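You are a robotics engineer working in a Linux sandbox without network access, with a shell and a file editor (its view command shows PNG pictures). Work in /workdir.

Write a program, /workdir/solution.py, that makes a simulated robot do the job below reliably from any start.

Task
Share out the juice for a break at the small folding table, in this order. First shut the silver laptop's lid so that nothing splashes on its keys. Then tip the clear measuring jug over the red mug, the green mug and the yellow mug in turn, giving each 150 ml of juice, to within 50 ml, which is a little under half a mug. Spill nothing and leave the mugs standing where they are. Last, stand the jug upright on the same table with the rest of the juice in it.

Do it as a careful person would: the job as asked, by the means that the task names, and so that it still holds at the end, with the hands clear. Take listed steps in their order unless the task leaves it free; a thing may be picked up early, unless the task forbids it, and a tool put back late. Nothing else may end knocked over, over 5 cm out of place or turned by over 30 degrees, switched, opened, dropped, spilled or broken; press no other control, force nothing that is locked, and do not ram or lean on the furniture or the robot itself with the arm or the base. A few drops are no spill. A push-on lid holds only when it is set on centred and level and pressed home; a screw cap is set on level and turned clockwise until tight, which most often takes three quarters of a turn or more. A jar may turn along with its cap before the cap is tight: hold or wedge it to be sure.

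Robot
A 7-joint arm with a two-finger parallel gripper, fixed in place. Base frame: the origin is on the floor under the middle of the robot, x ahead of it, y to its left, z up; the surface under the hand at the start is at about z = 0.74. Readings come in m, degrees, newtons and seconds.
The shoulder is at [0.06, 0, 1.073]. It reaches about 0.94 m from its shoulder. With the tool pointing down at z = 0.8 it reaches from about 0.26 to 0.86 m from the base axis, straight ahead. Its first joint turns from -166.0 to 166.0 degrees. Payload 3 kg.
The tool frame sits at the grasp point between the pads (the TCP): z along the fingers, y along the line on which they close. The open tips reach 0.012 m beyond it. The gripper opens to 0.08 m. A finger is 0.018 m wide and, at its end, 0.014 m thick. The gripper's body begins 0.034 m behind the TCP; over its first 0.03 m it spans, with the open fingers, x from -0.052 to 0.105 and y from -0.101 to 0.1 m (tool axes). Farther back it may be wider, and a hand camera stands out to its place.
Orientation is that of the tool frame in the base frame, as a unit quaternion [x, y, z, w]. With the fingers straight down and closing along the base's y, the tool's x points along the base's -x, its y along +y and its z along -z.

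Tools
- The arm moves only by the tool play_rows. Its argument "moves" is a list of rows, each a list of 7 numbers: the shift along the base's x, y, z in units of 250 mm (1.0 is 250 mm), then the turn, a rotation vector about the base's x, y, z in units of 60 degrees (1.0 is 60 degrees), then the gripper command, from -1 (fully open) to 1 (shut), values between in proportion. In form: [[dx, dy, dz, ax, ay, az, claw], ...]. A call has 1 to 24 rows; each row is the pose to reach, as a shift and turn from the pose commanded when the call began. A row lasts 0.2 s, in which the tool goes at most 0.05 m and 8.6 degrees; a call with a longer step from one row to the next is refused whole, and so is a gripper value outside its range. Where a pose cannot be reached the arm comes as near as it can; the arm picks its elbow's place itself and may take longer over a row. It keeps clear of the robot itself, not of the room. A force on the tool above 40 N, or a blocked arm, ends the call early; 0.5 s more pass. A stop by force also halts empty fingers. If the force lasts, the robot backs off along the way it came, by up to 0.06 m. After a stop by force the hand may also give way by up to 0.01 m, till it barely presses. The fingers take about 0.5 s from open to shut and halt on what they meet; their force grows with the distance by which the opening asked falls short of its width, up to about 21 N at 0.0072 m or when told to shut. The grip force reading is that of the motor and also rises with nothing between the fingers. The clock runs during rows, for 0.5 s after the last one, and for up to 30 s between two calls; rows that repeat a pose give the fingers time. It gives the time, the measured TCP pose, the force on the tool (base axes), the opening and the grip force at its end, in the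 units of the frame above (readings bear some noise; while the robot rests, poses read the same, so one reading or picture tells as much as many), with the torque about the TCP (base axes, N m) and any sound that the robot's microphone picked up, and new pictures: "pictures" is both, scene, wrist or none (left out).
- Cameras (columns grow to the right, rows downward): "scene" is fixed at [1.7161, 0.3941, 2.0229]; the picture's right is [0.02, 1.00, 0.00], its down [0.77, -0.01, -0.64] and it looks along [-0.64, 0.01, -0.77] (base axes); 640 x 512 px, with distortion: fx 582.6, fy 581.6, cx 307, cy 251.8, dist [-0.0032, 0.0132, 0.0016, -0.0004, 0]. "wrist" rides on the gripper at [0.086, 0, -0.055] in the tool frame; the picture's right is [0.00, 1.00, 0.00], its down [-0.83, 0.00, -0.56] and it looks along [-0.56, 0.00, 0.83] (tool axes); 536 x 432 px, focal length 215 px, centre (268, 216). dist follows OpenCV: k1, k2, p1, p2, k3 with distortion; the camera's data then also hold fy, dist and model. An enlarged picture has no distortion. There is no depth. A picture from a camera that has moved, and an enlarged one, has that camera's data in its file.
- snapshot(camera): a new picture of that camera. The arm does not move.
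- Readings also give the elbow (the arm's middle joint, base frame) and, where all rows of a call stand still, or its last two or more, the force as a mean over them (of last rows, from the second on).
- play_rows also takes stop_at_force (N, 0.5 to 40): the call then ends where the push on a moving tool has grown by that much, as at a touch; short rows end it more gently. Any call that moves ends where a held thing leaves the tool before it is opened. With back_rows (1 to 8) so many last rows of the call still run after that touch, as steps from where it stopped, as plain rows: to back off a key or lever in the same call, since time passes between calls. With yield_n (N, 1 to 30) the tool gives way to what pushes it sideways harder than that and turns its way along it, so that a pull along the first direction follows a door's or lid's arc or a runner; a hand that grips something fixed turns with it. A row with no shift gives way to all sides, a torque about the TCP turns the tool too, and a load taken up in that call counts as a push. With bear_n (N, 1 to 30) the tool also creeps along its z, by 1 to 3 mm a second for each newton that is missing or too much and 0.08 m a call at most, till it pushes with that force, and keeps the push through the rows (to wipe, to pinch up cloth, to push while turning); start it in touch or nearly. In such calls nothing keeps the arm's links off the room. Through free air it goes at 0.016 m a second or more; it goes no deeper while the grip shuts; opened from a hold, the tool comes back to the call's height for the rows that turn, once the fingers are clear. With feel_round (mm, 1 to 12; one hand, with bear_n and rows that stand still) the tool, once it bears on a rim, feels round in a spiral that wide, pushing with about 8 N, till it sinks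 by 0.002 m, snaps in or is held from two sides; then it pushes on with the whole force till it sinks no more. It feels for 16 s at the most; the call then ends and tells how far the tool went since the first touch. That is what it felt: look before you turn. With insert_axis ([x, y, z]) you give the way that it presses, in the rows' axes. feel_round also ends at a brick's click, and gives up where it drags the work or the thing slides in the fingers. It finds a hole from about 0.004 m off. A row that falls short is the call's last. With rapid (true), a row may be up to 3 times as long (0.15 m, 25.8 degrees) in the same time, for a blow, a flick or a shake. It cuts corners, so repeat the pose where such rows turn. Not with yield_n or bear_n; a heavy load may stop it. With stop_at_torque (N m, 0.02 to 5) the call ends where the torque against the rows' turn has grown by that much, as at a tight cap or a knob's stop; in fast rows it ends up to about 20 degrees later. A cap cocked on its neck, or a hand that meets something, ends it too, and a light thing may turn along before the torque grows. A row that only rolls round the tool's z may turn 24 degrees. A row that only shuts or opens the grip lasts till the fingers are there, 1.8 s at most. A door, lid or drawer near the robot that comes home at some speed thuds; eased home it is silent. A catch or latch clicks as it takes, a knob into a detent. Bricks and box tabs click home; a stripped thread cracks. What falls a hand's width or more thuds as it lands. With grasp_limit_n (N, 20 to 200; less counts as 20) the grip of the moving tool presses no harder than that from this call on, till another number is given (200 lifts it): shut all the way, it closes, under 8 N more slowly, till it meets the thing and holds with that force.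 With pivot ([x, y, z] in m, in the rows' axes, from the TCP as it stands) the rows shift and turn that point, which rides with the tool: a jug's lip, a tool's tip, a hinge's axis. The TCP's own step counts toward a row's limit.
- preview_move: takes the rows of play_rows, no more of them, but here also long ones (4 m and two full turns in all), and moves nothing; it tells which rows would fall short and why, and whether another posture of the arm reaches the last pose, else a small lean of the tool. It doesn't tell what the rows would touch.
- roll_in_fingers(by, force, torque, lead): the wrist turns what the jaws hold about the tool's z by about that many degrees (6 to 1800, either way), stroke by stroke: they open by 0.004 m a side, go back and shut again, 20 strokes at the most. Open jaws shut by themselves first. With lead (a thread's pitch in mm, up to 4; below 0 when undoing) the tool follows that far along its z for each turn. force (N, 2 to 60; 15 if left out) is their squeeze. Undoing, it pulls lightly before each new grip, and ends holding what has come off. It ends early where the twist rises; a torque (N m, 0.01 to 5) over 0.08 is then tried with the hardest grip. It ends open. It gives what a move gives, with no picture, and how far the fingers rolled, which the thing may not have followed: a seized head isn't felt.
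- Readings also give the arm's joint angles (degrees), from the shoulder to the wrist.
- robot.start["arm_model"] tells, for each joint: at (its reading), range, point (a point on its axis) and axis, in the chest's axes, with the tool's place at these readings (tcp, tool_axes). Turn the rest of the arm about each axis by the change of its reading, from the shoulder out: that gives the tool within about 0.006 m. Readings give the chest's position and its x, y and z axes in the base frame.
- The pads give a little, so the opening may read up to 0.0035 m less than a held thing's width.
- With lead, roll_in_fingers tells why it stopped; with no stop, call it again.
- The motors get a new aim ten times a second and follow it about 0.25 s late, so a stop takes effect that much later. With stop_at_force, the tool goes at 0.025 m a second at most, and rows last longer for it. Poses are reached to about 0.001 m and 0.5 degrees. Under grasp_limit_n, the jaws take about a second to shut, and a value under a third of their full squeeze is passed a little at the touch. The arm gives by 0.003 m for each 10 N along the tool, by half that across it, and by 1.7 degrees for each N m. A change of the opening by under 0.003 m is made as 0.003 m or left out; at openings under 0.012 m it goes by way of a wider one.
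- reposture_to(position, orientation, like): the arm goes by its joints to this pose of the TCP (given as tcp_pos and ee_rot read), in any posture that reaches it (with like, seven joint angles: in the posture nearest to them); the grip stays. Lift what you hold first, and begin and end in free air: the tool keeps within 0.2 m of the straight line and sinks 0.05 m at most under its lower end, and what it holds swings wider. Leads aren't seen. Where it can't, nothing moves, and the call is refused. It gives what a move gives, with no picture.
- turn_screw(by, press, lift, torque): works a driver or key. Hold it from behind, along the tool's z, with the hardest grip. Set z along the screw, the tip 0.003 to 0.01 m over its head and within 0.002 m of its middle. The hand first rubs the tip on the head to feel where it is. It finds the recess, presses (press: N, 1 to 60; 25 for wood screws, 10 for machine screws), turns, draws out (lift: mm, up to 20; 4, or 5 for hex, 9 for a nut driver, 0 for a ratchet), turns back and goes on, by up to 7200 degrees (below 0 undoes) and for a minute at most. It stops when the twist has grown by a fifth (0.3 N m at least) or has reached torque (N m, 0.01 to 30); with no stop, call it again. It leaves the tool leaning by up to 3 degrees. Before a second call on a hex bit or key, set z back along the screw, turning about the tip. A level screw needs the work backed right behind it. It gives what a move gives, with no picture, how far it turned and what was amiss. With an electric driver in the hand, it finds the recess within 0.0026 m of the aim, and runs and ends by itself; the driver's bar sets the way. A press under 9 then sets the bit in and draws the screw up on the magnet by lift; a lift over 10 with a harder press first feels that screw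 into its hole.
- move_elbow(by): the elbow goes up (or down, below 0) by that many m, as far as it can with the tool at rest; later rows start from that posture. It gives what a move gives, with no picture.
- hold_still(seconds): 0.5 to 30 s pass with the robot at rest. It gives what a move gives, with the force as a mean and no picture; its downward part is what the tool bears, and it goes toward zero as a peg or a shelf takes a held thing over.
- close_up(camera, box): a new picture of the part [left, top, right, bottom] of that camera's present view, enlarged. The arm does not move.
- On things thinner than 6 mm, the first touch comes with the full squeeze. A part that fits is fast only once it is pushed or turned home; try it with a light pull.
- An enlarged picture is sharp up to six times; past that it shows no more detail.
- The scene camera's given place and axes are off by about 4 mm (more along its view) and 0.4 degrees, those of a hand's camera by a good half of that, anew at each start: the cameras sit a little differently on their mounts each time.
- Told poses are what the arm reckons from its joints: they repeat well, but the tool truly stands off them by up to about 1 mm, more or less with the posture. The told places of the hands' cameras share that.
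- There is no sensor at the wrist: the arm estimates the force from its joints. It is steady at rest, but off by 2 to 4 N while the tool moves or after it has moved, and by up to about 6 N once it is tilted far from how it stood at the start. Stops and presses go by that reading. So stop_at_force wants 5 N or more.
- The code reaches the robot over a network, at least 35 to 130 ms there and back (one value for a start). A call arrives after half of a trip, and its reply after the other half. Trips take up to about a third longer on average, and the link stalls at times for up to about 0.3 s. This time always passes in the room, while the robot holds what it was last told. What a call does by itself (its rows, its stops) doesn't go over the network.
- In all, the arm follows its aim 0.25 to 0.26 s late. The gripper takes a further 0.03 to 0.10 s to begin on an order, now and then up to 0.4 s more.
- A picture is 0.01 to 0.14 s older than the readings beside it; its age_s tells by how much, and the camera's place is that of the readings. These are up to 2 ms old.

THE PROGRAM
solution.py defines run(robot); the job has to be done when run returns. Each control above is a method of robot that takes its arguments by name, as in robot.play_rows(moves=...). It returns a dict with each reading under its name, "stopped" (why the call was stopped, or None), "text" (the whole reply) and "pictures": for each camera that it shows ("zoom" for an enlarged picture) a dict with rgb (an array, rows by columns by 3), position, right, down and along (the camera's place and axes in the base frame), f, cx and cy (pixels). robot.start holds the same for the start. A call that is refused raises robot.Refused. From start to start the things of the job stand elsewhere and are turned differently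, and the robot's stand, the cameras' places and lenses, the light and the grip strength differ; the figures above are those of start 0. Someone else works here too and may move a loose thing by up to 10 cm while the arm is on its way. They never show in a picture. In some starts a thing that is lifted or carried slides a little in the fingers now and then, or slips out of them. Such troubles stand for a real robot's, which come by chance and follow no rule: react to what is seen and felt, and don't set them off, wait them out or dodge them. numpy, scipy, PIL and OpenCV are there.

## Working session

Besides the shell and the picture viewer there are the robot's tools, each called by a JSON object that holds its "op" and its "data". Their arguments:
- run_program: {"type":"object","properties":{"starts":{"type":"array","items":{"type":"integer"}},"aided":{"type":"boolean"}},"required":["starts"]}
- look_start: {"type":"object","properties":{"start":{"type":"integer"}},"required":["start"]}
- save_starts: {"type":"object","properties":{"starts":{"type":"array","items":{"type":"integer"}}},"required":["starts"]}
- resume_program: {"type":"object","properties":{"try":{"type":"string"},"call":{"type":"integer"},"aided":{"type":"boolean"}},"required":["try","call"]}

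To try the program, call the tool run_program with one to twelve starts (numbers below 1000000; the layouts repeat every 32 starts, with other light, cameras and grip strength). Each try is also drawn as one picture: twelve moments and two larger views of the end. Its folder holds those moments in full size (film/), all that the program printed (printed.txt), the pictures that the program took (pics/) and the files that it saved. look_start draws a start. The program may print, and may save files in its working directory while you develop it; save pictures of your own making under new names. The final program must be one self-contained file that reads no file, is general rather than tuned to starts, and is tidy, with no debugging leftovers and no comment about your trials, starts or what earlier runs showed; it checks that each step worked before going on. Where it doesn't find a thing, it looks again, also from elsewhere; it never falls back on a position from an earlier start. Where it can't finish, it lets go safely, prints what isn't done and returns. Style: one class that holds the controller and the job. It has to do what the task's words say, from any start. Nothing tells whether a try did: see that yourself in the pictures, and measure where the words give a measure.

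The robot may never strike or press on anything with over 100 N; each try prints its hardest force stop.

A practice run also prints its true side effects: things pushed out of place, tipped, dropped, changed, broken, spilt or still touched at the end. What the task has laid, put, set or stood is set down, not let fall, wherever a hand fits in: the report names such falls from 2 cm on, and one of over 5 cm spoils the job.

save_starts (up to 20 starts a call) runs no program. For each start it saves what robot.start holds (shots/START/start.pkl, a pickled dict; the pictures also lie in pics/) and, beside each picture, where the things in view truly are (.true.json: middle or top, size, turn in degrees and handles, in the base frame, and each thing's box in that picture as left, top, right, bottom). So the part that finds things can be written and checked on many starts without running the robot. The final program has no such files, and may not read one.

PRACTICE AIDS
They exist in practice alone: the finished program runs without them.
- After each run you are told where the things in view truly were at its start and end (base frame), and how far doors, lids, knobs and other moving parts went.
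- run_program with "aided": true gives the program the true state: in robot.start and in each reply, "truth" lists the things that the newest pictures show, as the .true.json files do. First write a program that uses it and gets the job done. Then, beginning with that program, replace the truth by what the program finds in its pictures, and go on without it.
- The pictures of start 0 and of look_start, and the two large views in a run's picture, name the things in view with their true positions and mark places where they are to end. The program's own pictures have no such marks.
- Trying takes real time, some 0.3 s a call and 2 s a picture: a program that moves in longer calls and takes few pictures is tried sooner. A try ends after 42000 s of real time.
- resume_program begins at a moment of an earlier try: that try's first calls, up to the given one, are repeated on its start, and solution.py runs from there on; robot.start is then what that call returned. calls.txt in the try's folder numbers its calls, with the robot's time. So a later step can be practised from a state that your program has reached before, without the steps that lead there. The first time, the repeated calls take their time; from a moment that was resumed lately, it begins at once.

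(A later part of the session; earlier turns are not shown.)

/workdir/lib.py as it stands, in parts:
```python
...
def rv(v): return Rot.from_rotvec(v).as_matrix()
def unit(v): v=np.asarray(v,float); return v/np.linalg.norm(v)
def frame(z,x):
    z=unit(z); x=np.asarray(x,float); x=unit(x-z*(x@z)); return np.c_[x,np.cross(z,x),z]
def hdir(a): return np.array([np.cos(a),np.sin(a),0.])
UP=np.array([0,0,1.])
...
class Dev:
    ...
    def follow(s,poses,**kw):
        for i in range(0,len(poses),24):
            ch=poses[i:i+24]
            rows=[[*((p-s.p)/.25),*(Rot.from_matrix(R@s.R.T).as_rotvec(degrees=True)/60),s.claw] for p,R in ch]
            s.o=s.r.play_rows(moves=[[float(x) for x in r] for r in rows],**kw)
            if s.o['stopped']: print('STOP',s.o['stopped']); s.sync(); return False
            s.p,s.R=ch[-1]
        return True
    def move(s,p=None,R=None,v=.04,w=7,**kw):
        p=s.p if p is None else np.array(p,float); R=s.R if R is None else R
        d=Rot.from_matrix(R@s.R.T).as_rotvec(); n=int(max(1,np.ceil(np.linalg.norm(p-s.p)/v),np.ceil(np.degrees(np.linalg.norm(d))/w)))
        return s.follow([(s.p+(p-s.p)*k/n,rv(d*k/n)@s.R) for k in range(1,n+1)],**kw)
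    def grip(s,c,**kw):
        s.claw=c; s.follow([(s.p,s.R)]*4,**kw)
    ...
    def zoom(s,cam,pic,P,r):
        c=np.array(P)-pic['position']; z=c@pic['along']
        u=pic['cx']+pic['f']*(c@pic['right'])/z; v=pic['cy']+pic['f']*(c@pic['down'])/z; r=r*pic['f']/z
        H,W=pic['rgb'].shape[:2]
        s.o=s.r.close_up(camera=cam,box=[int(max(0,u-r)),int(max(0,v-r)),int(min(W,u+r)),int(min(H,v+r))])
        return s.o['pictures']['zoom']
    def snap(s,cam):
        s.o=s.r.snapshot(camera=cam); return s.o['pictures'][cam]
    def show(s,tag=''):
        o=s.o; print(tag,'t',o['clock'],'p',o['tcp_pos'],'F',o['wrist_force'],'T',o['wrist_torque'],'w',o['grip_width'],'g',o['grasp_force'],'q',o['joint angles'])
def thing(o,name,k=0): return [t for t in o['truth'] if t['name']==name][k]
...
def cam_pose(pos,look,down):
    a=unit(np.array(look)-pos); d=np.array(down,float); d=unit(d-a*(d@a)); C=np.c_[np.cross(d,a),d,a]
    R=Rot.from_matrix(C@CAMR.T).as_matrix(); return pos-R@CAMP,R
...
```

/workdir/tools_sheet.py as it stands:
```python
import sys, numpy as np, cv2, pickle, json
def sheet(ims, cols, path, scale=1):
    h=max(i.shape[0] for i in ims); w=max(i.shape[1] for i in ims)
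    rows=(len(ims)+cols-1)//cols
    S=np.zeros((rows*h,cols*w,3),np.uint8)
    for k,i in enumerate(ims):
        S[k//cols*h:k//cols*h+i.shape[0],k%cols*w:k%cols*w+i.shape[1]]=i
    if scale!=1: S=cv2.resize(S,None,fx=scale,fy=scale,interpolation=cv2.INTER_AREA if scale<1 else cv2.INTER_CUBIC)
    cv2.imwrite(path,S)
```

View /workdir/v/a.png

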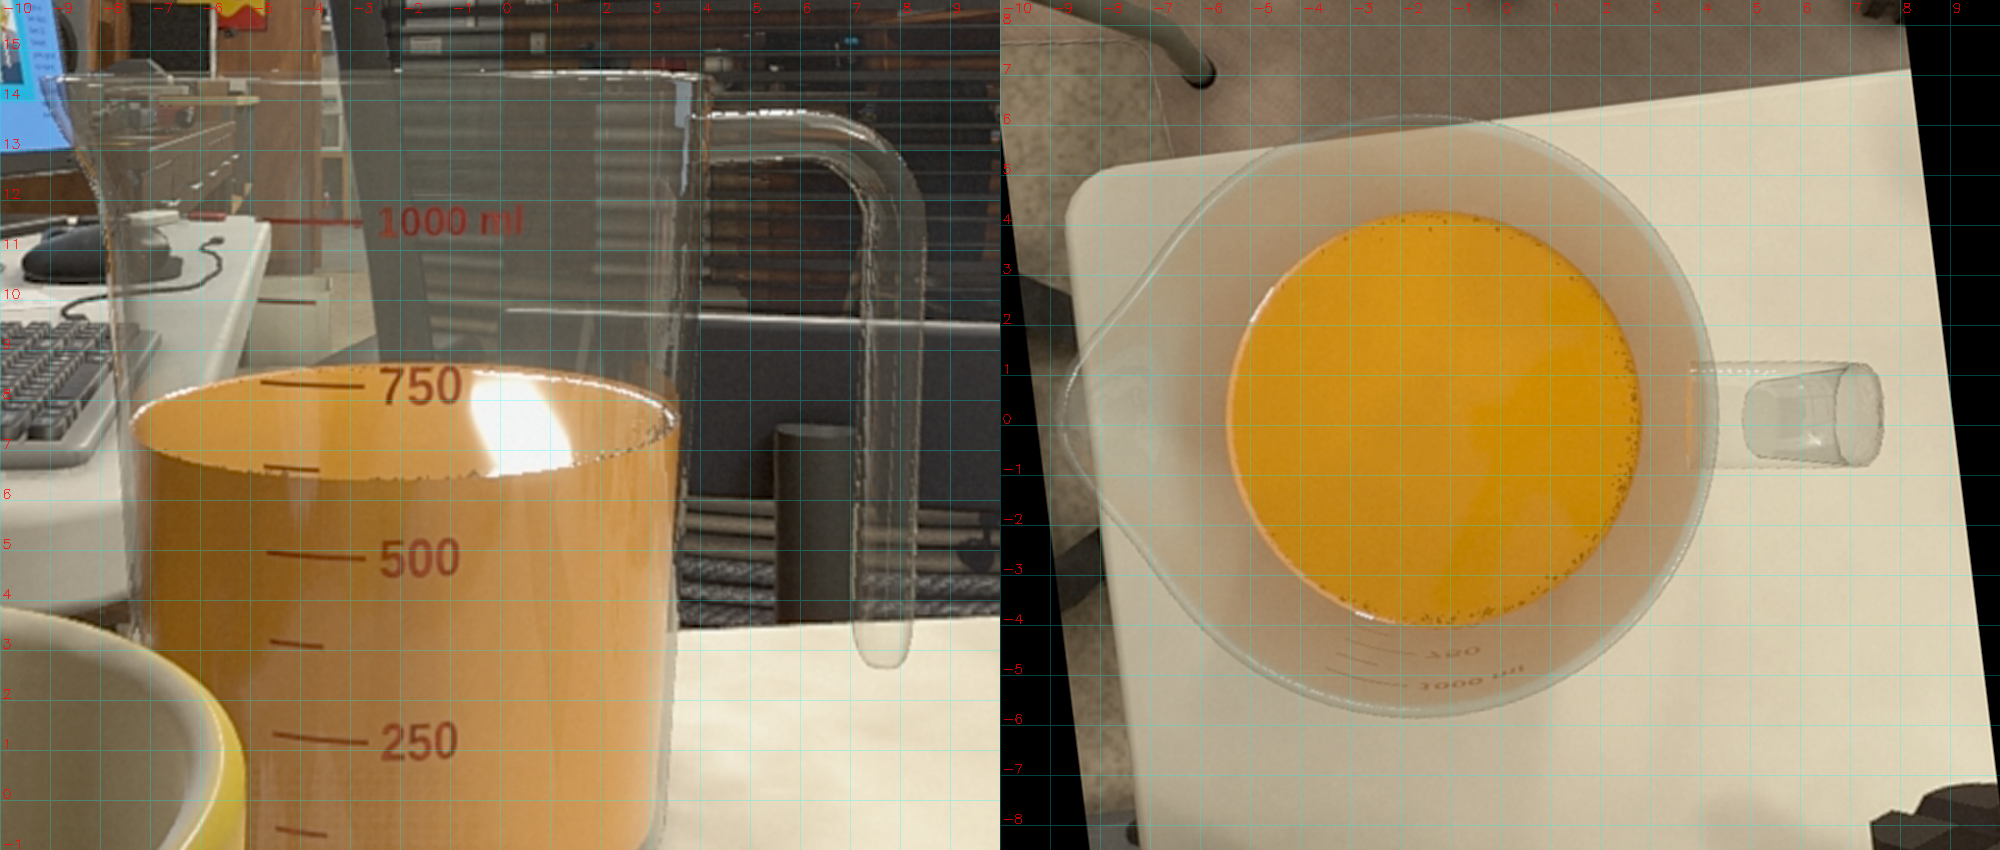

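```bash
cd /workdir; cat > solution.py <<'E'
import sys; sys.path.insert(0,'/workdir')
from lib import *
def run(robot):
    d=Dev(robot)
    for name,r,z,lean in [('top bar',.096,.112,0),('top arm',.073,.132,0),('lean30',.094,.118,30)]:
        d.snap('scene'); j=thing(d.o,'measuring jug'); h=hdir(np.radians(j['yaw'])); c=np.array(j['centre'])-.0165*h; c[2]=.74
        a=np.radians(lean); zt=-UP*np.cos(a)-h*np.sin(a)
        R=frame(zt,-h if False else h+UP*.01); g=c+r*h+z*UP
        d.claw=-.2
        d.move(g-zt*.1,R); d.move(g,R,v=.02); d.show(name+' at'); d.grip(1); d.grip(1); d.show('gripped')
        d.move(g+[0,0,.03],v=.005); d.o=robot.hold_still(seconds=1); d.show('lifted')
        pic=d.snap('scene'); print(thing(d.o,'measuring jug')); d.zoom('scene',pic,g,.15)
        d.o=robot.hold_still(seconds=5); d.snap('wrist'); print(thing(d.o,'measuring jug'))
        d.move(g,v=.005); d.grip(-.2); d.move(g-zt*.1)
E
```

```text
(no output)
```

{"op": "run_program", "data": {"starts": [0], "aided": true}}

```text
start 0: the program ran to its end; ended at 62 s after 42 calls; force stops 0; side effects: none; picture: runs/005_start0/film.png
truly, at the start (base frame, m): laptop lid middle [0.802, 0.505, 0.822], turned to 37.5 degrees (shut 0.0, open 125.0); measuring jug middle [0.268, 0.558, 0.812], turned -89.0 degrees; mug middle [0.542, 0.523, 0.787], turned -43.0 degrees; mug middle [0.566, 0.245, 0.787], turned 33.0 degrees; mug middle [0.373, 0.362, 0.787], turned 178.0 degrees; small folding table top [0.74, 0.44, 0.74], turned -180.0 degrees
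truly, at the end (base frame, m): laptop lid middle [0.802, 0.505, 0.822], turned to 37.5 degrees (shut 0.0, open 125.0); measuring jug middle [0.271, 0.558, 0.812], turned -89.0 degrees; mug middle [0.542, 0.523, 0.787], turned -43.0 degrees; mug middle [0.566, 0.245, 0.787], turned 33.0 degrees; mug middle [0.373, 0.362, 0.787], turned 178.0 degrees
truly, parts that move: laptop lid turns from 0 (shut) to 125 (open) degrees: 37.5 at the start, 37.5 to 37.5 on the way, 37.5 at the end
top bar at t 5.0 p [0.2692, 0.4783, 0.8521] F [-0.9, 2.3, -0.4] T [-0.16, -0.14, 0.01] w 0.0481 g 0.1 q [66.6, 17.0, -0.2, 133.2, 0.4, 29.7, -25.0]
gripped t 8.0 p [0.2691, 0.4781, 0.8521] F [-1.3, 1.7, -0.3] T [-0.26, -0.37, -0.01] w 0.0218 g 21.1 q [66.6, 16.9, -0.2, 133.3, 0.4, 29.6, -25.0]
lifted t 11.5 p [0.2691, 0.4783, 0.8811] F [0.5, 1.4, -4.9] T [-0.32, 0.09, -0.06] w 0.0218 g 21.1 q [66.4, 13.2, 0.0, 133.1, 0.0, 33.9, -24.6]
{'name': 'measuring jug', 'centre': [0.268, 0.548, 0.824], 'size': [0.173, 0.12, 0.145], 'yaw': -89.0, 'tilt': 12, 'foot_top_z': [0.735, 0.913], 'handles': [[0.27, 0.471, 0.848]]}
{'name': 'measuring jug', 'centre': [0.268, 0.548, 0.824], 'size': [0.173, 0.12, 0.145], 'yaw': -89.0, 'tilt': 12, 'foot_top_z': [0.735, 0.913], 'handles': [[0.27, 0.471, 0.848]]}
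top arm at t 24.9 p [0.2698, 0.5025, 0.8722] F [-3.0, 0.7, -2.3] T [-0.17, -0.33, 0.04] w 0.0481 g 0.1 q [64.6, 17.2, 2.7, 128.6, -1.3, 34.0, -22.8]
gripped t 28.1 p [0.2698, 0.5023, 0.8719] F [-2.7, -0.8, 0.4] T [-0.26, 0.02, 0.15] w 0.0218 g 21.4 q [64.5, 17.3, 2.7, 128.7, -1.1, 34.0, -22.9]
lifted t 31.6 p [0.2693, 0.502, 0.8993] F [-0.9, 0.2, -8.4] T [-0.28, -0.06, 0.09] w 0.0218 g 21.5 q [64.3, 14.0, 3.1, 128.3, -1.3, 38.0, -22.8]
{'name': 'measuring jug', 'centre': [0.269, 0.54, 0.827], 'size': [0.173, 0.12, 0.145], 'yaw': -89.0, 'tilt': 16, 'foot_top_z': [0.733, 0.921], 'handles': [[0.271, 0.465, 0.856]]}
{'name': 'measuring jug', 'centre': [0.269, 0.54, 0.827], 'size': [0.173, 0.12, 0.145], 'yaw': -89.0, 'tilt': 16, 'foot_top_z': [0.733, 0.921], 'handles': [[0.271, 0.465, 0.856]]}
lean30 at t 45.3 p [0.2712, 0.4809, 0.858] F [-0.6, 3.1, -1.3] T [-0.18, -0.12, 0.06] w 0.0477 g 0.2 q [69.0, 16.6, 3.2, 135.3, 93.7, 8.5, -110.6]
gripped t 48.3 p [0.2712, 0.4805, 0.8579] F [-1.9, -0.4, 0.2] T [0.13, 0.04, 0.16] w 0.0218 g 21.3 q [69.0, 16.6, 3.2, 135.3, 94.0, 8.6, -110.9]
lifted t 51.8 p [0.2712, 0.4807, 0.8866] F [-1.7, 1.2, -3.0] T [-0.4, -0.09, 0.08] w 0.0218 g 20.6 q [69.4, 11.9, 2.7, 138.4, 82.4, 8.9, -99.1]
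{'name': 'measuring jug', 'centre': [0.271, 0.546, 0.824], 'size': [0.173, 0.12, 0.145], 'yaw': -89.0, 'tilt': 12, 'foot_top_z': [0.735, 0.914], 'handles': [[0.272, 0.47, 0.849]]}
{'name': 'measuring jug', 'centre': [0.271, 0.546, 0.824], 'size': [0.173, 0.12, 0.145], 'yaw': -89.0, 'tilt': 12, 'foot_top_z': [0.735, 0.914], 'handles': [[0.272, 0.469, 0.849]]}
```

```bash
cd /workdir; python3 -c "
from tools_sheet import *
import glob
f=sorted(glob.glob('runs/005_start0/pics/*zoom*.png'))+sorted(glob.glob('runs/005_start0/pics/*wrist*.png'))[1:]
sheet([cv2.imread(x) for x in f],3,'v/a.png',1.)"
```

```text
(no output)
```

View /workdir/v/a.png

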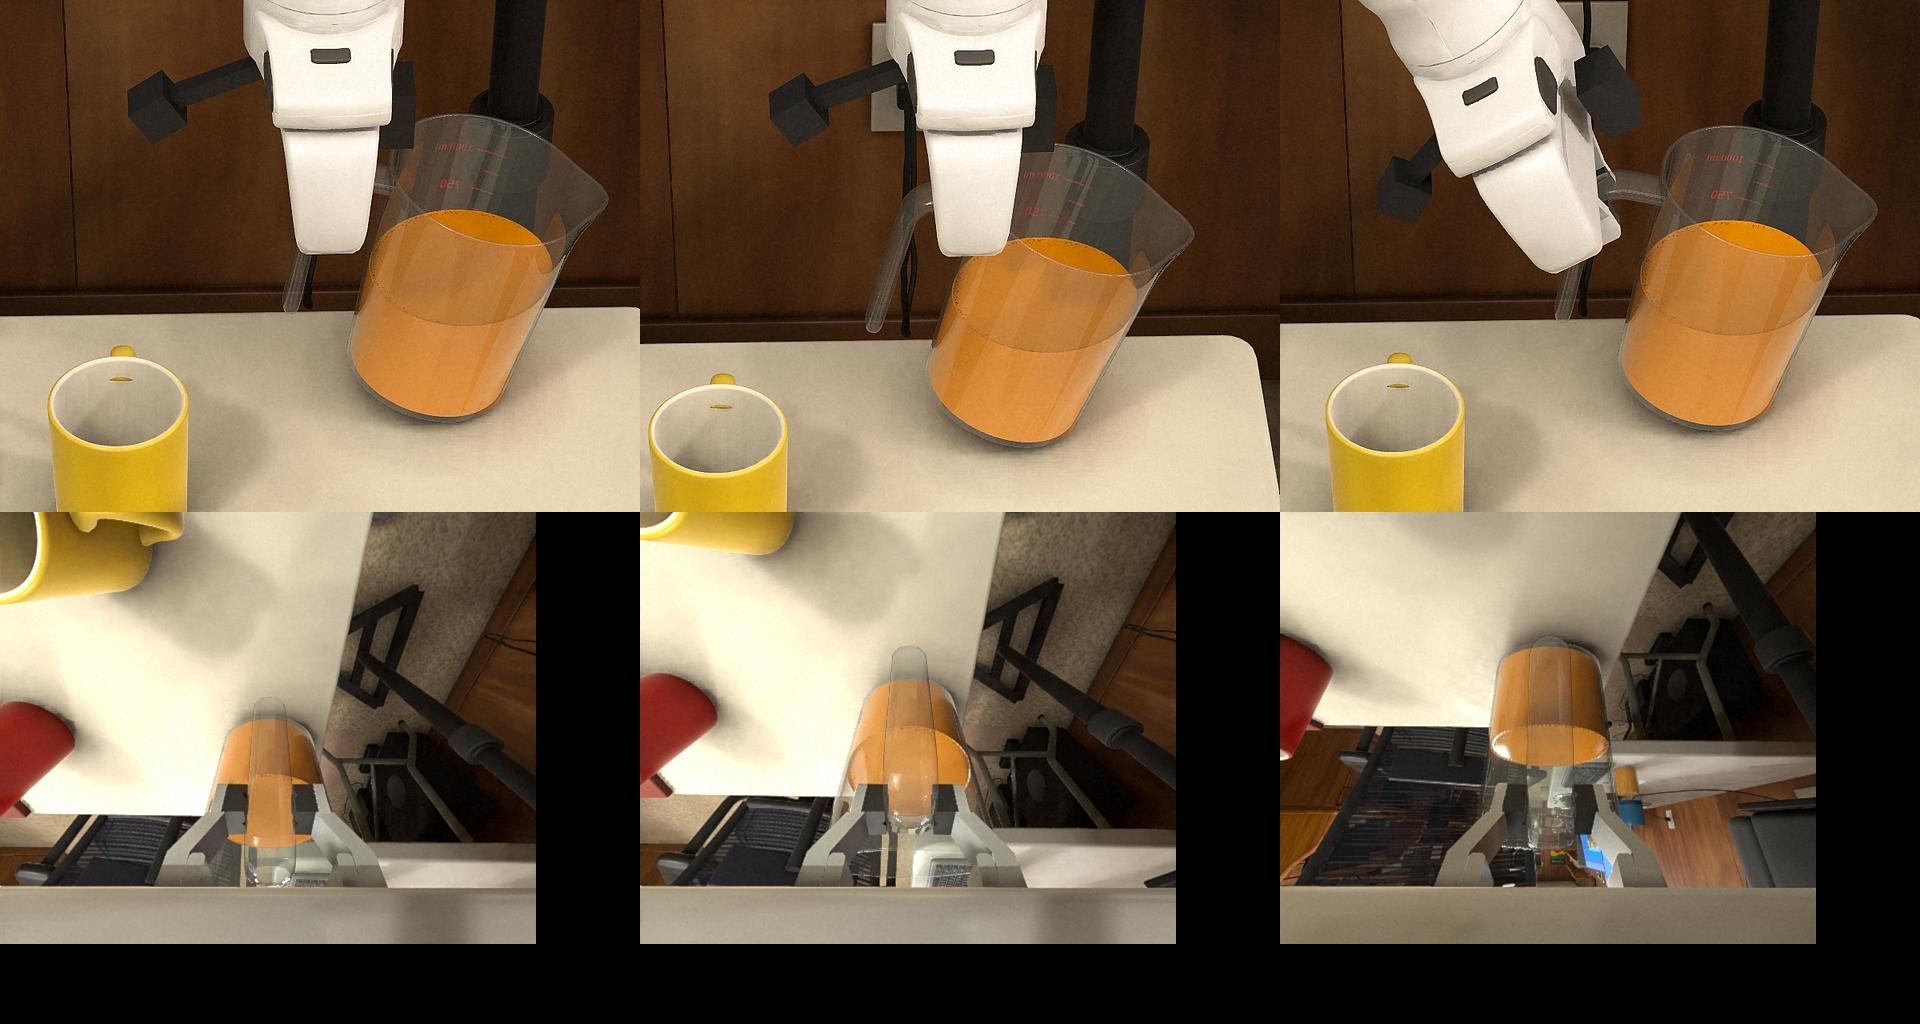

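```bash
cd /workdir; cat > solution.py <<'E'
import sys; sys.path.insert(0,'/workdir')
from lib import *
def run(robot):
    d=Dev(robot)
    for name,r,z in [('D115',.080,.115),('D122',.080,.122)]:
        d.snap('scene'); j=thing(d.o,'measuring jug'); h=hdir(np.radians(j['yaw'])); c=np.array(j['centre'])-.0165*h; c[2]=.74
        t=np.cross(UP,h); zt=-UP
        R=frame(zt,-t); g=c+r*h+z*UP
        d.claw=-.8
        d.move(g-zt*.1,R); d.move(g,R,v=.02); d.show(name+' at'); d.grip(1); d.grip(1); d.show('gripped')
        d.move(g+[0,0,.03],v=.005); d.o=robot.hold_still(seconds=1); d.show('lifted')
        pic=d.snap('scene'); print(thing(d.o,'measuring jug')); d.zoom('scene',pic,g,.15)
        d.o=robot.hold_still(seconds=15); d.snap('wrist'); print(thing(d.o,'measuring jug')); d.show('later')
        d.move(g+[0,0,.08],v=.01); d.move(None,rv(-t*np.radians(30))@R,w=3);d.o=robot.hold_still(seconds=2);pic=d.snap('scene'); print(thing(d.o,'measuring jug')); d.zoom('scene',pic,g+[0,0,.05],.15); d.show('tilt')
        d.move(None,R,w=3); d.snap('scene'); print(thing(d.o,'measuring jug'))
        d.move(g,v=.005); d.grip(-.8); d.move(g-zt*.1)
E
```

```text
(no output)
```

{"op": "run_program", "data": {"starts": [0], "aided": true}}

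```text
start 0: the program crashed; ended at 26 s after 11 calls; force stops 0; side effects: jug is still touched; picture: runs/006_start0/film.png
truly, at the start (base frame, m): laptop lid middle [0.802, 0.505, 0.822], turned to 37.5 degrees (shut 0.0, open 125.0); measuring jug middle [0.268, 0.558, 0.812], turned -89.0 degrees; mug middle [0.542, 0.523, 0.787], turned -43.0 degrees; mug middle [0.566, 0.245, 0.787], turned 33.0 degrees; mug middle [0.373, 0.362, 0.787], turned 178.0 degrees; small folding table top [0.74, 0.44, 0.74], turned -180.0 degrees
truly, at the end (base frame, m): laptop lid middle [0.802, 0.505, 0.822], turned to 37.5 degrees (shut 0.0, open 125.0); measuring jug middle [0.268, 0.554, 0.836], turned -88.0 degrees; mug middle [0.542, 0.523, 0.787], turned -43.0 degrees; mug middle [0.566, 0.245, 0.787], turned 33.0 degrees; mug middle [0.373, 0.362, 0.787], turned 178.0 degrees; small folding table top [0.74, 0.44, 0.74], turned -180.0 degrees; far studio speaker middle [-0.13, 0.64, 1.025], turned 150.0 degrees
truly, parts that move: laptop lid turns from 0 (shut) to 125 (open) degrees: 37.5 at the start, 37.5 to 37.5 on the way, 37.5 at the end
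D115 at t 3.4 p [0.2692, 0.4948, 0.8555] F [-3.2, 0.9, 0.2] T [-0.08, -0.23, 0.02] w 0.0722 g 0.0 q [59.3, 18.6, 7.5, 130.0, -4.7, 31.6, 69.2]
gripped t 6.3 p [0.2691, 0.4943, 0.8553] F [-1.4, 5.1, 1.4] T [-0.34, -0.05, 0.01] w 0.0485 g 21.0 q [59.3, 18.5, 7.5, 130.2, -4.7, 31.3, 69.2]
lifted t 9.9 p [0.2694, 0.4944, 0.8846] F [0.5, 1.9, -9.1] T [-0.79, -0.02, 0.04] w 0.0481 g 20.1 q [58.9, 14.9, 8.0, 129.9, -4.0, 35.6, 68.7]
{'name': 'measuring jug', 'centre': [0.268, 0.554, 0.836], 'size': [0.173, 0.12, 0.145], 'yaw': -88.0, 'tilt': 4, 'foot_top_z': [0.758, 0.914], 'handles': [[0.271, 0.475, 0.848]]}
{'name': 'measuring jug', 'centre': [0.268, 0.554, 0.836], 'size': [0.173, 0.12, 0.145], 'yaw': -88.0, 'tilt': 4, 'foot_top_z': [0.758, 0.914], 'handles': [[0.271, 0.475, 0.848]]}
Traceback (most recent call last):
  File "solution.py", line 13, in run
    d.o=robot.hold_still(seconds=15); d.snap('wrist'); print(thing(d.o,'measuring jug')); d.show('later')
                                                                                          ~~~~~~^^^^^^^^^
  File "/workdir/lib.py", line 65, in show
    o=s.o; print(tag,'t',o['clock'],'p',o['tcp_pos'],'F',o['wrist_force'],'T',o['wrist_torque'],'w',o['grip_width'],'g',o['grasp_force'],'q',o['joint angles'])
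                         ~^^^^^^^^^
KeyError: 'clock'
```

```bash
cd /workdir; python3 - <<'E'
s=open('lib.py').read()
s=s.replace("s.o=s.r.close_up(","s.v=s.r.close_up(").replace("return s.o['pictures']['zoom']","return s.v['pictures']['zoom']")
s=s.replace("s.o=s.r.snapshot(camera=cam); return s.o['pictures'][cam]","s.v=s.r.snapshot(camera=cam); return s.v['pictures'][cam]")
open('lib.py','w').write(s)
E
cat > solution.py <<'E'
import sys; sys.path.insert(0,'/workdir')
from lib import *
def run(robot):
    d=Dev(robot)
    j=thing(robot.start,'measuring jug'); h=hdir(np.radians(j['yaw'])); c=np.array(j['centre'])-.0165*h; c[2]=.74
    m=thing(robot.start,'mug',2); M=np.array(m['centre'])-.019*hdir(np.radians(m['yaw'])); M[2]=.835
    t=np.cross(UP,h); zt=-UP
    R=frame(zt,-t); g=c+.08*h+.115*UP
    d.claw=-.8
    d.move(g-zt*.1,R); d.move(g,R,v=.02); d.grip(1); d.show('gripped')
    d.move(g+[0,0,.13],v=.015)
    lip=R.T@(c-.071*h+.145*UP-g)
    def pose(th,L):
        Q=rv(t*np.radians(th))@R; return L-Q@lip,Q
    print((rv(t*.5)@UP)@-h)
    L0=M+.012*h
    d.move(*pose(0,L0+[0,0,.17]),v=.02)
    d.follow([pose(th,L0+[0,0,.17-.125*th/34]) for th in np.arange(2,35,2)])
    sc=d.snap('scene')
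    for th in range(36,61,3):
        z=np.interp(th,[34,45,60],[.045,.033,.02])
        d.move(*pose(th,L0+[0,0,z]),w=1); f0=d.o['wrist_force'][2]
        d.zoom('scene',sc,M+[0,-.04,.02],.12); jj=thing(d.v,'measuring jug')
        F=[]
        for k in range(4):
            d.o=robot.hold_still(seconds=1); F.append(d.o['wrist_force'][2])
        tl=np.degrees(np.arccos(-d.pose()[1][2,2]))
        print(th,round(tl,1),jj['tilt'],f0,F,d.o['grip_width'],d.o['wrist_torque'])
    d.snap('wrist')
    d.follow([pose(th,L0+[0,0,np.interp(th,[0,34,45,60],[.17,.045,.033,.02])]) for th in np.arange(58,-1,-2)])
    d.move(np.r_[M[:2]+.07*t[:2],d.p[2]],v=.02); w=d.snap('wrist'); print(thing(d.v,'measuring jug')); d.zoom('wrist',w,M,.06)
    d.move(g+[0,0,.13],v=.02); d.move(g,v=.01); d.grip(-.8); d.move(g-zt*.1)
E
```

```text
(no output)
```

{"op": "run_program", "data": {"starts": [0], "aided": true}}

```text
start 0: the program crashed; ended at 83 s after 63 calls; force stops 10, the hardest at 77 N; side effects: jug tipped; mug was pushed out of place; jug is still touched; picture: runs/007_start0/film.png
truly, at the start (base frame, m): laptop lid middle [0.802, 0.505, 0.822], turned to 37.5 degrees (shut 0.0, open 125.0); measuring jug middle [0.268, 0.558, 0.812], turned -89.0 degrees; mug middle [0.542, 0.523, 0.787], turned -43.0 degrees; mug middle [0.566, 0.245, 0.787], turned 33.0 degrees; mug middle [0.373, 0.362, 0.787], turned 178.0 degrees; small folding table top [0.74, 0.44, 0.74], turned -180.0 degrees
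truly, at the end (base frame, m): laptop lid middle [0.802, 0.505, 0.822], turned to 37.5 degrees (shut 0.0, open 125.0); measuring jug middle [0.404, 0.32, 0.826], turned -89.0 degrees; mug middle [0.542, 0.523, 0.787], turned -43.0 degrees; mug middle [0.566, 0.245, 0.787], turned 33.0 degrees; mug middle [0.369, 0.45, 0.787], turned -170.0 degrees
truly, parts that move: laptop lid turns from 0 (shut) to 125 (open) degrees: 37.5 at the start, 37.5 to 37.5 on the way, 37.5 at the end
stopped in row 2: the force on the tool passed its limit at 40 N (the readings are from after the stop); the commanded pose is now the measured one
42 34.3 31 -2.0 [-3.1, -3.0, -3.2, -3.1] 0.0481 [-0.35, -0.19, -0.11]
STOP stopped in row 2: the force on the tool passed its limit at 40 N (the readings are from after the stop); the commanded pose is now the measured one
45 34.1 31 -1.8 [-4.0, -3.8, -4.1, -4.2] 0.0481 [-0.52, -0.1, 0.02]
STOP stopped in row 4: the force on the tool passed its limit at 52 N (the readings are from after the stop); the commanded pose is now the measured one
48 36.3 31 -8.0 [-3.4, -3.4, -3.3, -3.3] 0.0485 [-0.27, -0.02, 0.15]
STOP stopped in row 4: the force on the tool passed its limit at 47 N (the readings are from after the stop); the commanded pose is now the measured one
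51 38.1 33 -5.2 [-2.2, -2.2, -1.9, -2.1] 0.0488 [-0.58, -0.15, 0.07]
STOP stopped in row 4: the force on the tool passed its limit at 49 N (the readings are from after the stop); the commanded pose is now the measured one
54 40.6 35 -8.5 [-0.8, -0.9, -1.0, -1.0] 0.0488 [-0.64, 0.13, 0.13]
STOP stopped in row 4: the force on the tool passed its limit at 46 N (the readings are from after the stop); the commanded pose is now the measured one
57 44.2 39 -7.8 [-1.3, -1.4, -1.4, -1.3] 0.0488 [-0.56, -0.02, 0.12]
STOP stopped in row 4: the force on the tool passed its limit at 56 N (the readings are from after the stop); the commanded pose is now the measured one
60 47.9 42 3.0 [-2.3, -2.4, -2.2, -2.3] 0.0488 [-0.31, -0.21, 0.05]
Traceback (most recent call last):
  File "solution.py", line 30, in run
    d.follow([pose(th,L0+[0,0,np.interp(th,[0,34,45,60],[.17,.045,.033,.02])]) for th in np.arange(58,-1,-2)])
    ~~~~~~~~^^^^^^^^^^^^^^^^^^^^^^^^^^^^^^^^^^^^^^^^^^^^^^^^^^^^^^^^^^^^^^^^^^^^^^^^^^^^^^^^^^^^^^^^^^^^^^^^^^
  File "/workdir/lib.py", line 42, in follow
    s.o=s.r.play_rows(moves=[[float(x) for x in r] for r in rows],**kw)
        ~~~~~~~~~~~~~^^^^^^^^^^^^^^^^^^^^^^^^^^^^^^^^^^^^^^^^^^^^^^^^^^
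Refused: row 1 steps farther than a row can; nothing moved
```

```bash
cd /workdir; head -5 runs/007_start0/printed.txt | cut -c1-200; ls runs/007_start0/film; python3 -c "
import cv2; print(cv2.imread('runs/007_start0/film.png').shape)"
```

```text
gripped t 5.0 p [0.2695, 0.4944, 0.8551] F [-0.7, 4.3, -1.3] T [-0.01, -0.11, 0.05] w 0.0485 g 21.5 q [59.3, 18.6, 7.5, 130.1, -4.0, 31.5, 68.9]
-0.479425538604203
STOP stopped in row 15: the force on the tool passed its limit at 42 N (the readings are from after the stop); the commanded pose is now the measured one
STOP stopped in row 5: the force on the tool passed its limit at 50 N (the readings are from after the stop); the commanded pose is now the measured one
36 32.0 31 4.1 [2.4, 2.3, 2.2, 2.1] 0.0481 [0.14, 0.07, -0.04]
00_0s.png
01_7s.png
02_15s.png
03_21s.png
04_27s.png
05_38s.png
06_45s.png
07_57s.png
08_63s.png
09_69s.png
10_81s.png
11_83s.png
(1000, 1280, 3)
```

View /workdir/runs/007_start0/film.png

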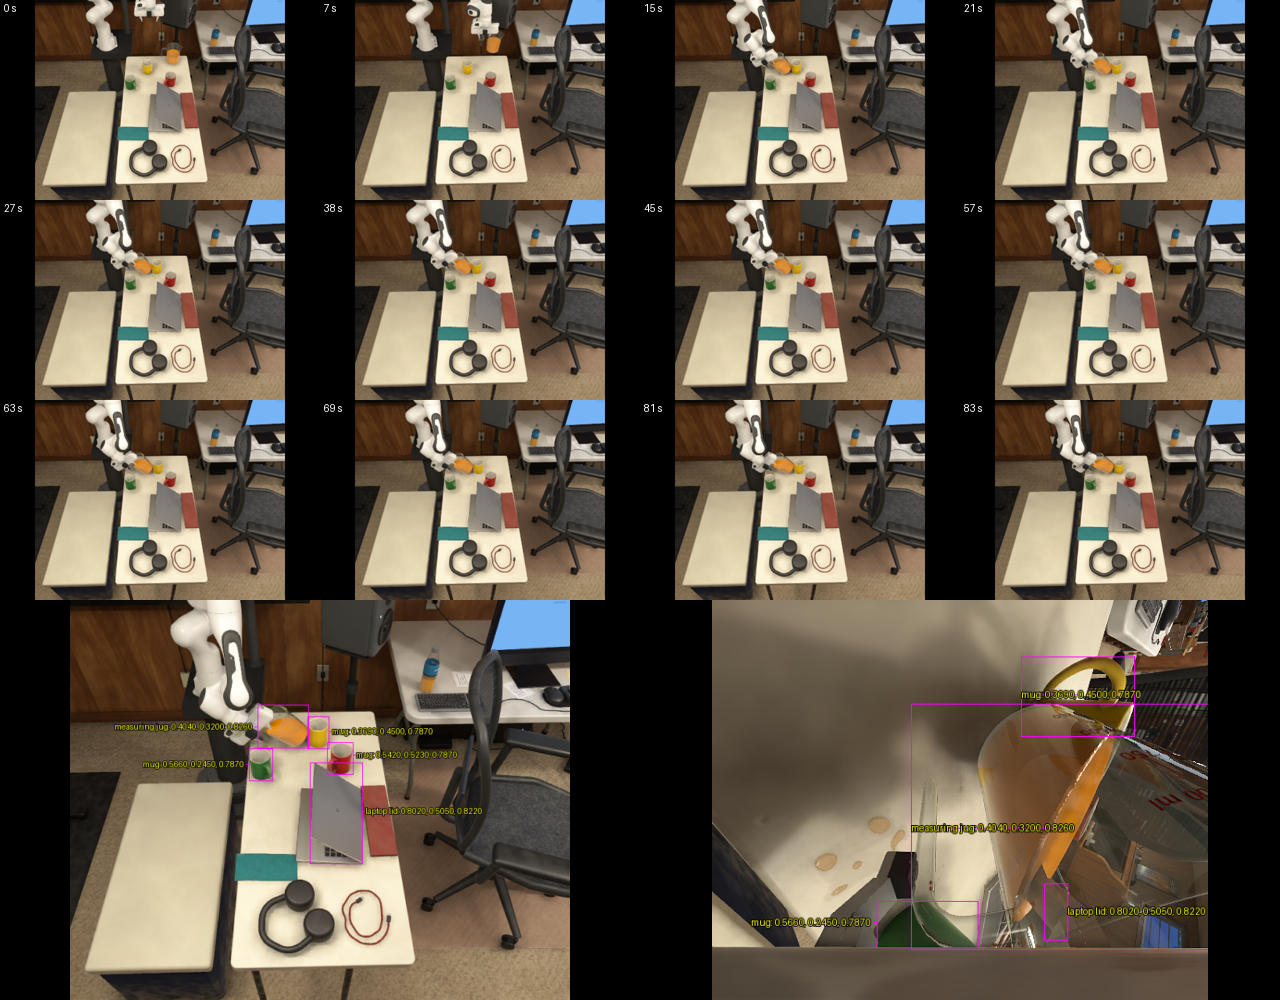

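```bash
cd /workdir; sed -i "s/print('STOP',s.o\['stopped'\]); s.sync(); return False/print('STOP',s.o['stopped']); s.sync(); assert kw.get('stop_at_force'); return False/" lib.py; sed -i 's/Q=rv(t\*np.radians(th))@R/Q=rv(-t*np.radians(th))@R/; /print((rv/d' solution.py; grep -n "Q=rv" solution.py
```

```text
14:        Q=rv(-t*np.radians(th))@R; return L-Q@lip,Q
```

{"op": "run_program", "data": {"starts": [0], "aided": true}}

```text
start 0: the program ran to its end; ended at 103 s after 71 calls; force stops 0; side effects: spilled 31 ml or g; something was spilt; picture: runs/008_start0/film.png
truly, at the start (base frame, m): laptop lid middle [0.802, 0.505, 0.822], turned to 37.5 degrees (shut 0.0, open 125.0); measuring jug middle [0.268, 0.558, 0.812], turned -89.0 degrees; mug middle [0.542, 0.523, 0.787], turned -43.0 degrees; mug middle [0.566, 0.245, 0.787], turned 33.0 degrees; mug middle [0.373, 0.362, 0.787], turned 178.0 degrees; small folding table top [0.74, 0.44, 0.74], turned -180.0 degrees
truly, at the end (base frame, m): laptop lid middle [0.802, 0.505, 0.822], turned to 37.5 degrees (shut 0.0, open 125.0); measuring jug middle [0.269, 0.555, 0.812], turned -88.0 degrees; mug middle [0.542, 0.523, 0.787], turned -43.0 degrees; mug middle [0.566, 0.245, 0.787], turned 33.0 degrees; mug middle [0.373, 0.362, 0.787], turned 178.0 degrees; small folding table top [0.74, 0.44, 0.74], turned -180.0 degrees; far studio speaker middle [-0.13, 0.64, 1.025], turned 150.0 degrees
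truly, parts that move: laptop lid turns from 0 (shut) to 125 (open) degrees: 37.5 at the start, 37.5 to 37.5 on the way, 37.5 at the end
gripped t 5.1 p [0.269, 0.4943, 0.8549] F [-1.4, 2.6, -2.4] T [-0.04, -0.09, 0.0] w 0.0485 g 21.5 q [59.3, 18.6, 7.5, 130.3, -3.9, 31.2, 68.9]
36 35.9 40 -7.7 [-8.0, -8.1, -8.0, -7.9] 0.0481 [-0.36, -0.1, 0.11]
39 39.0 43 -10.9 [-10.9, -10.8, -10.8, -10.9] 0.0481 [-0.6, -0.02, 0.13]
42 41.8 46 -10.2 [-10.7, -10.6, -10.4, -10.8] 0.0481 [-0.39, -0.12, 0.21]
45 44.9 49 -9.4 [-9.3, -9.3, -9.1, -9.2] 0.0481 [-0.37, 0.0, 0.09]
48 47.9 52 -8.2 [-8.3, -8.0, -7.9, -7.9] 0.0481 [-0.29, 0.0, 0.18]
51 50.7 54 -8.8 [-8.6, -8.7, -8.5, -8.5] 0.0481 [-0.38, -0.04, 0.07]
54 53.7 57 -9.3 [-8.7, -8.4, -8.3, -8.2] 0.0481 [-0.4, 0.13, 0.02]
57 56.9 61 -6.7 [-5.8, -6.0, -5.7, -5.7] 0.0481 [-0.38, 0.1, 0.14]
60 59.7 63 -7.1 [-6.7, -6.5, -6.6, -6.4] 0.0481 [-0.29, 0.07, 0.17]
{'name': 'measuring jug', 'centre': [0.461, 0.423, 0.927], 'size': [0.173, 0.12, 0.145], 'yaw': -88.0, 'tilt': 4, 'foot_top_z': [0.849, 1.006], 'handles': [[0.463, 0.343, 0.94]]}
```

```bash
cd /workdir; python3 -c "
from tools_sheet import *
import glob
f=sorted(glob.glob('runs/008_start0/pics/*zoom*.png'))+sorted(glob.glob('runs/008_start0/pics/*wrist*.png'))[1:]
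print(len(f))
sheet([cv2.imread(x) for x in f],4,'v/a.png',.75)"
```

```text
12
```

View /workdir/v/a.png

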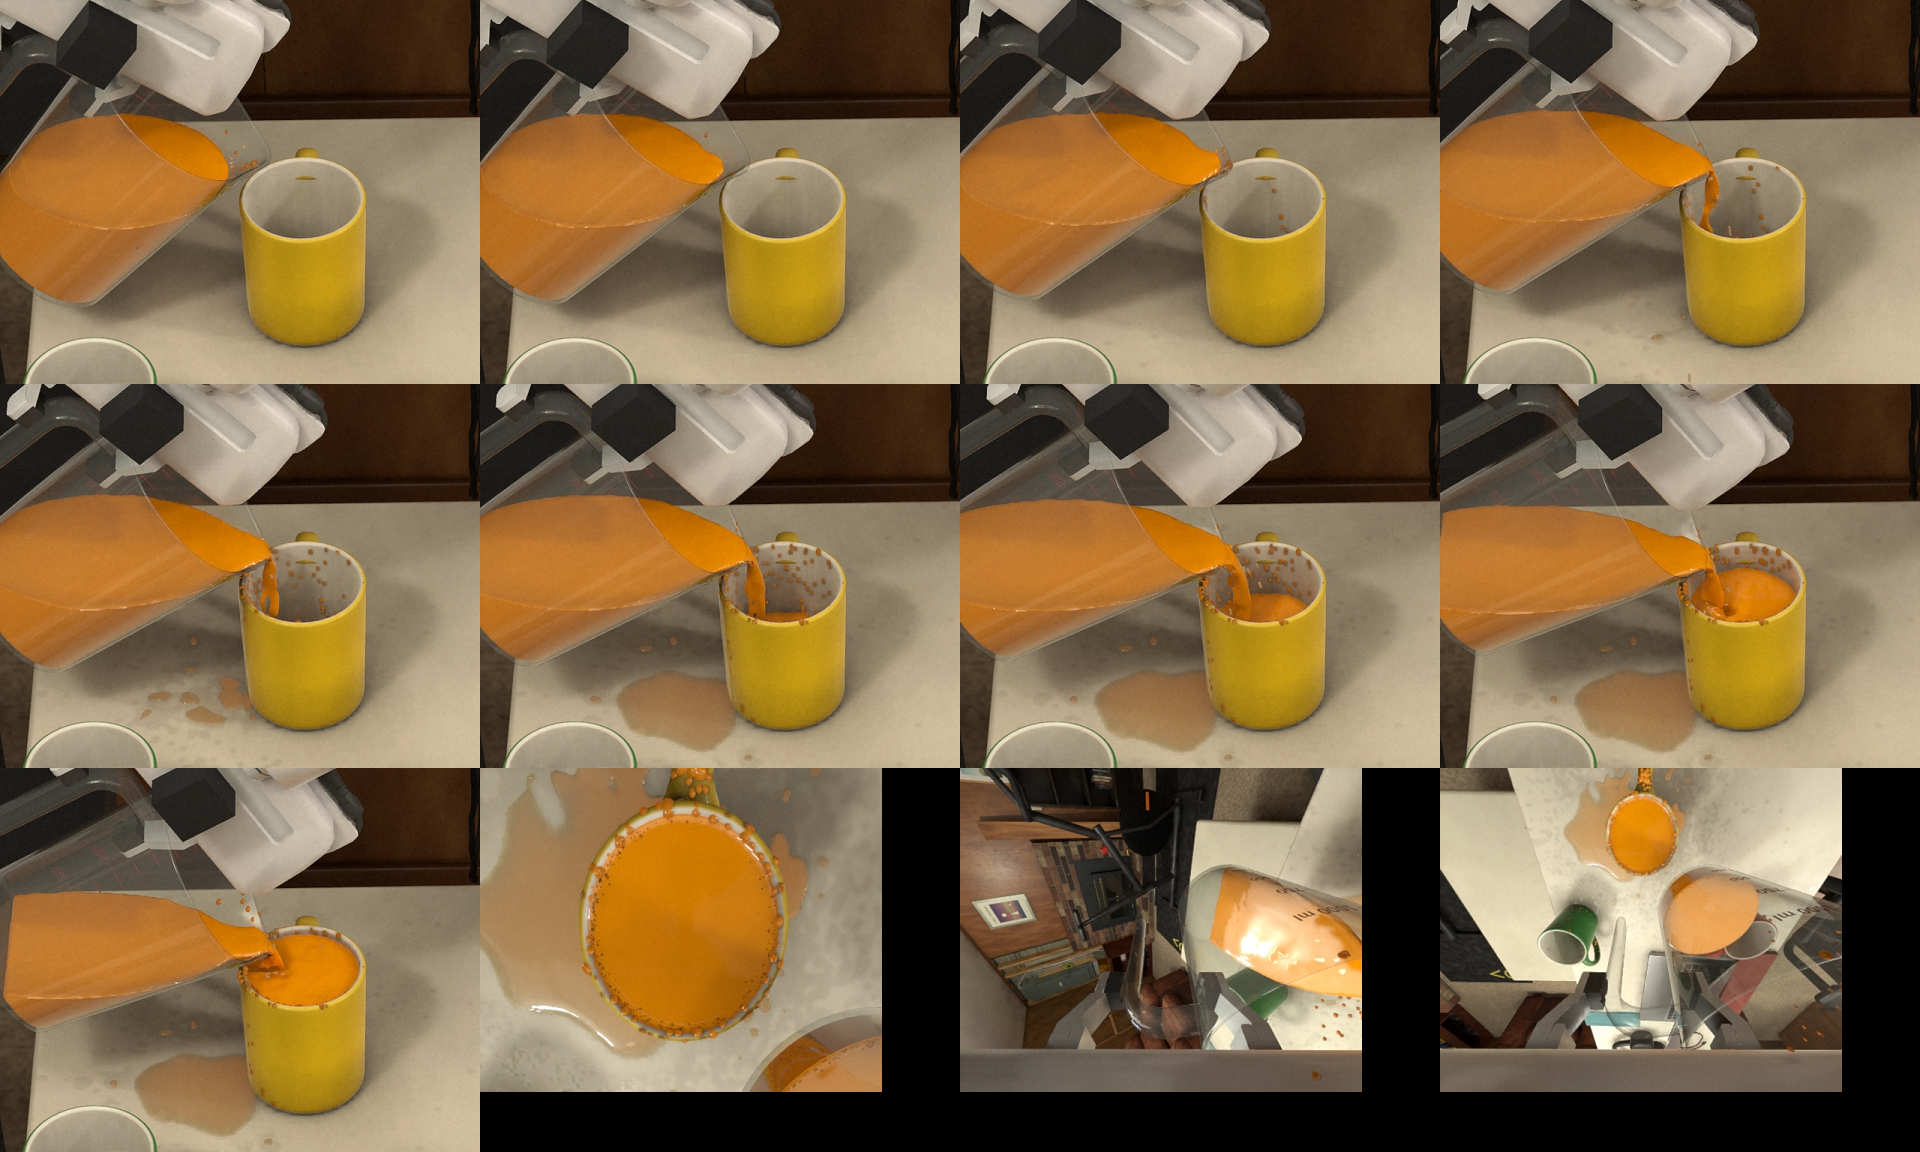

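```bash
cd /workdir; ls -l --time-style=full-iso runs/008_start0/solution.py runs/008_start0/film.png runs/008_start0/printed.txt | cut -c30-; cat > solution.py <<'E'
import sys; sys.path.insert(0,'/workdir')
from lib import *
def run(robot):
    d=Dev(robot); L=thing(robot.start,'laptop lid')
    m=thing(robot.start,'mug',1); M=np.array(m['centre'])-.019*hdir(np.radians(m['yaw'])); M[2]=.835
    for off in ([0,0,.2],[-.08,0,.2],[0,-.1,.2]):
        p,R=cam_pose(M+off,M+[.03,0,0],[1,0,0]); d.move(p,R); pic=d.snap('wrist'); d.zoom('wrist',pic,M-[0,0,.02],.075)
    piv=np.array(L['pivot']); hd=np.array(L['handles'][0]); ax=unit(L['axis']); f=hd-piv; f[2]=0; f=unit(f)
    p,R=cam_pose(np.array([.6,.4,1.2]),piv+.1*f,[1,0,0]); d.move(p,R); pic=d.snap('wrist'); d.zoom('wrist',pic,piv+.1*f+[0,0,.05],.2)
    d.claw=1
    def tip(a,rho=.18): 
        a=np.radians(a); return piv+ax*.09+rho*(f*np.cos(a)+UP*np.sin(a))+.017*UP
    R=frame(-UP+.25*unit(piv*[1,1,0]),[-1,0,0])
    d.move(tip(45)+[0,0,.05],R); d.move(tip(45)); d.show()
    for a in (38,34,28,20,12,6,3,1.5,0,-1,-2):
        d.move(tip(a),v=.008); d.snap('wrist'); print(a,d.o['tcp_pos'],d.o['wrist_force'],thing(d.v,'laptop lid')['now'],[l for l in d.o['text'].split('\n') if 'sound' in l or 'heard' in l])
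    print(d.o['text'])
    d.move(tip(0)+[0,0,.1]); p,R=cam_pose(np.array([.6,.4,1.2]),piv+.1*f,[1,0,0]); d.move(p,R); pic=d.snap('wrist'); d.zoom('wrist',pic,piv+.1*f,.2); print(thing(d.v,'laptop lid'))
    o=robot.preview_move(moves=[[0,0,0,0,0,1,1],[2,0,0,0,0,2,1],[0,0,0,0,0,3,1],[0,0,0,0,0,5,1]]); print(o)
E
```

```text
221 1970-01-01 00:00:00.000000000 +0000 runs/008_start0/film.png
942 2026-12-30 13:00:52.622871819 +0000 runs/008_start0/printed.txt
566 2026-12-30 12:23:08.144964672 +0000 runs/008_start0/solution.py
```

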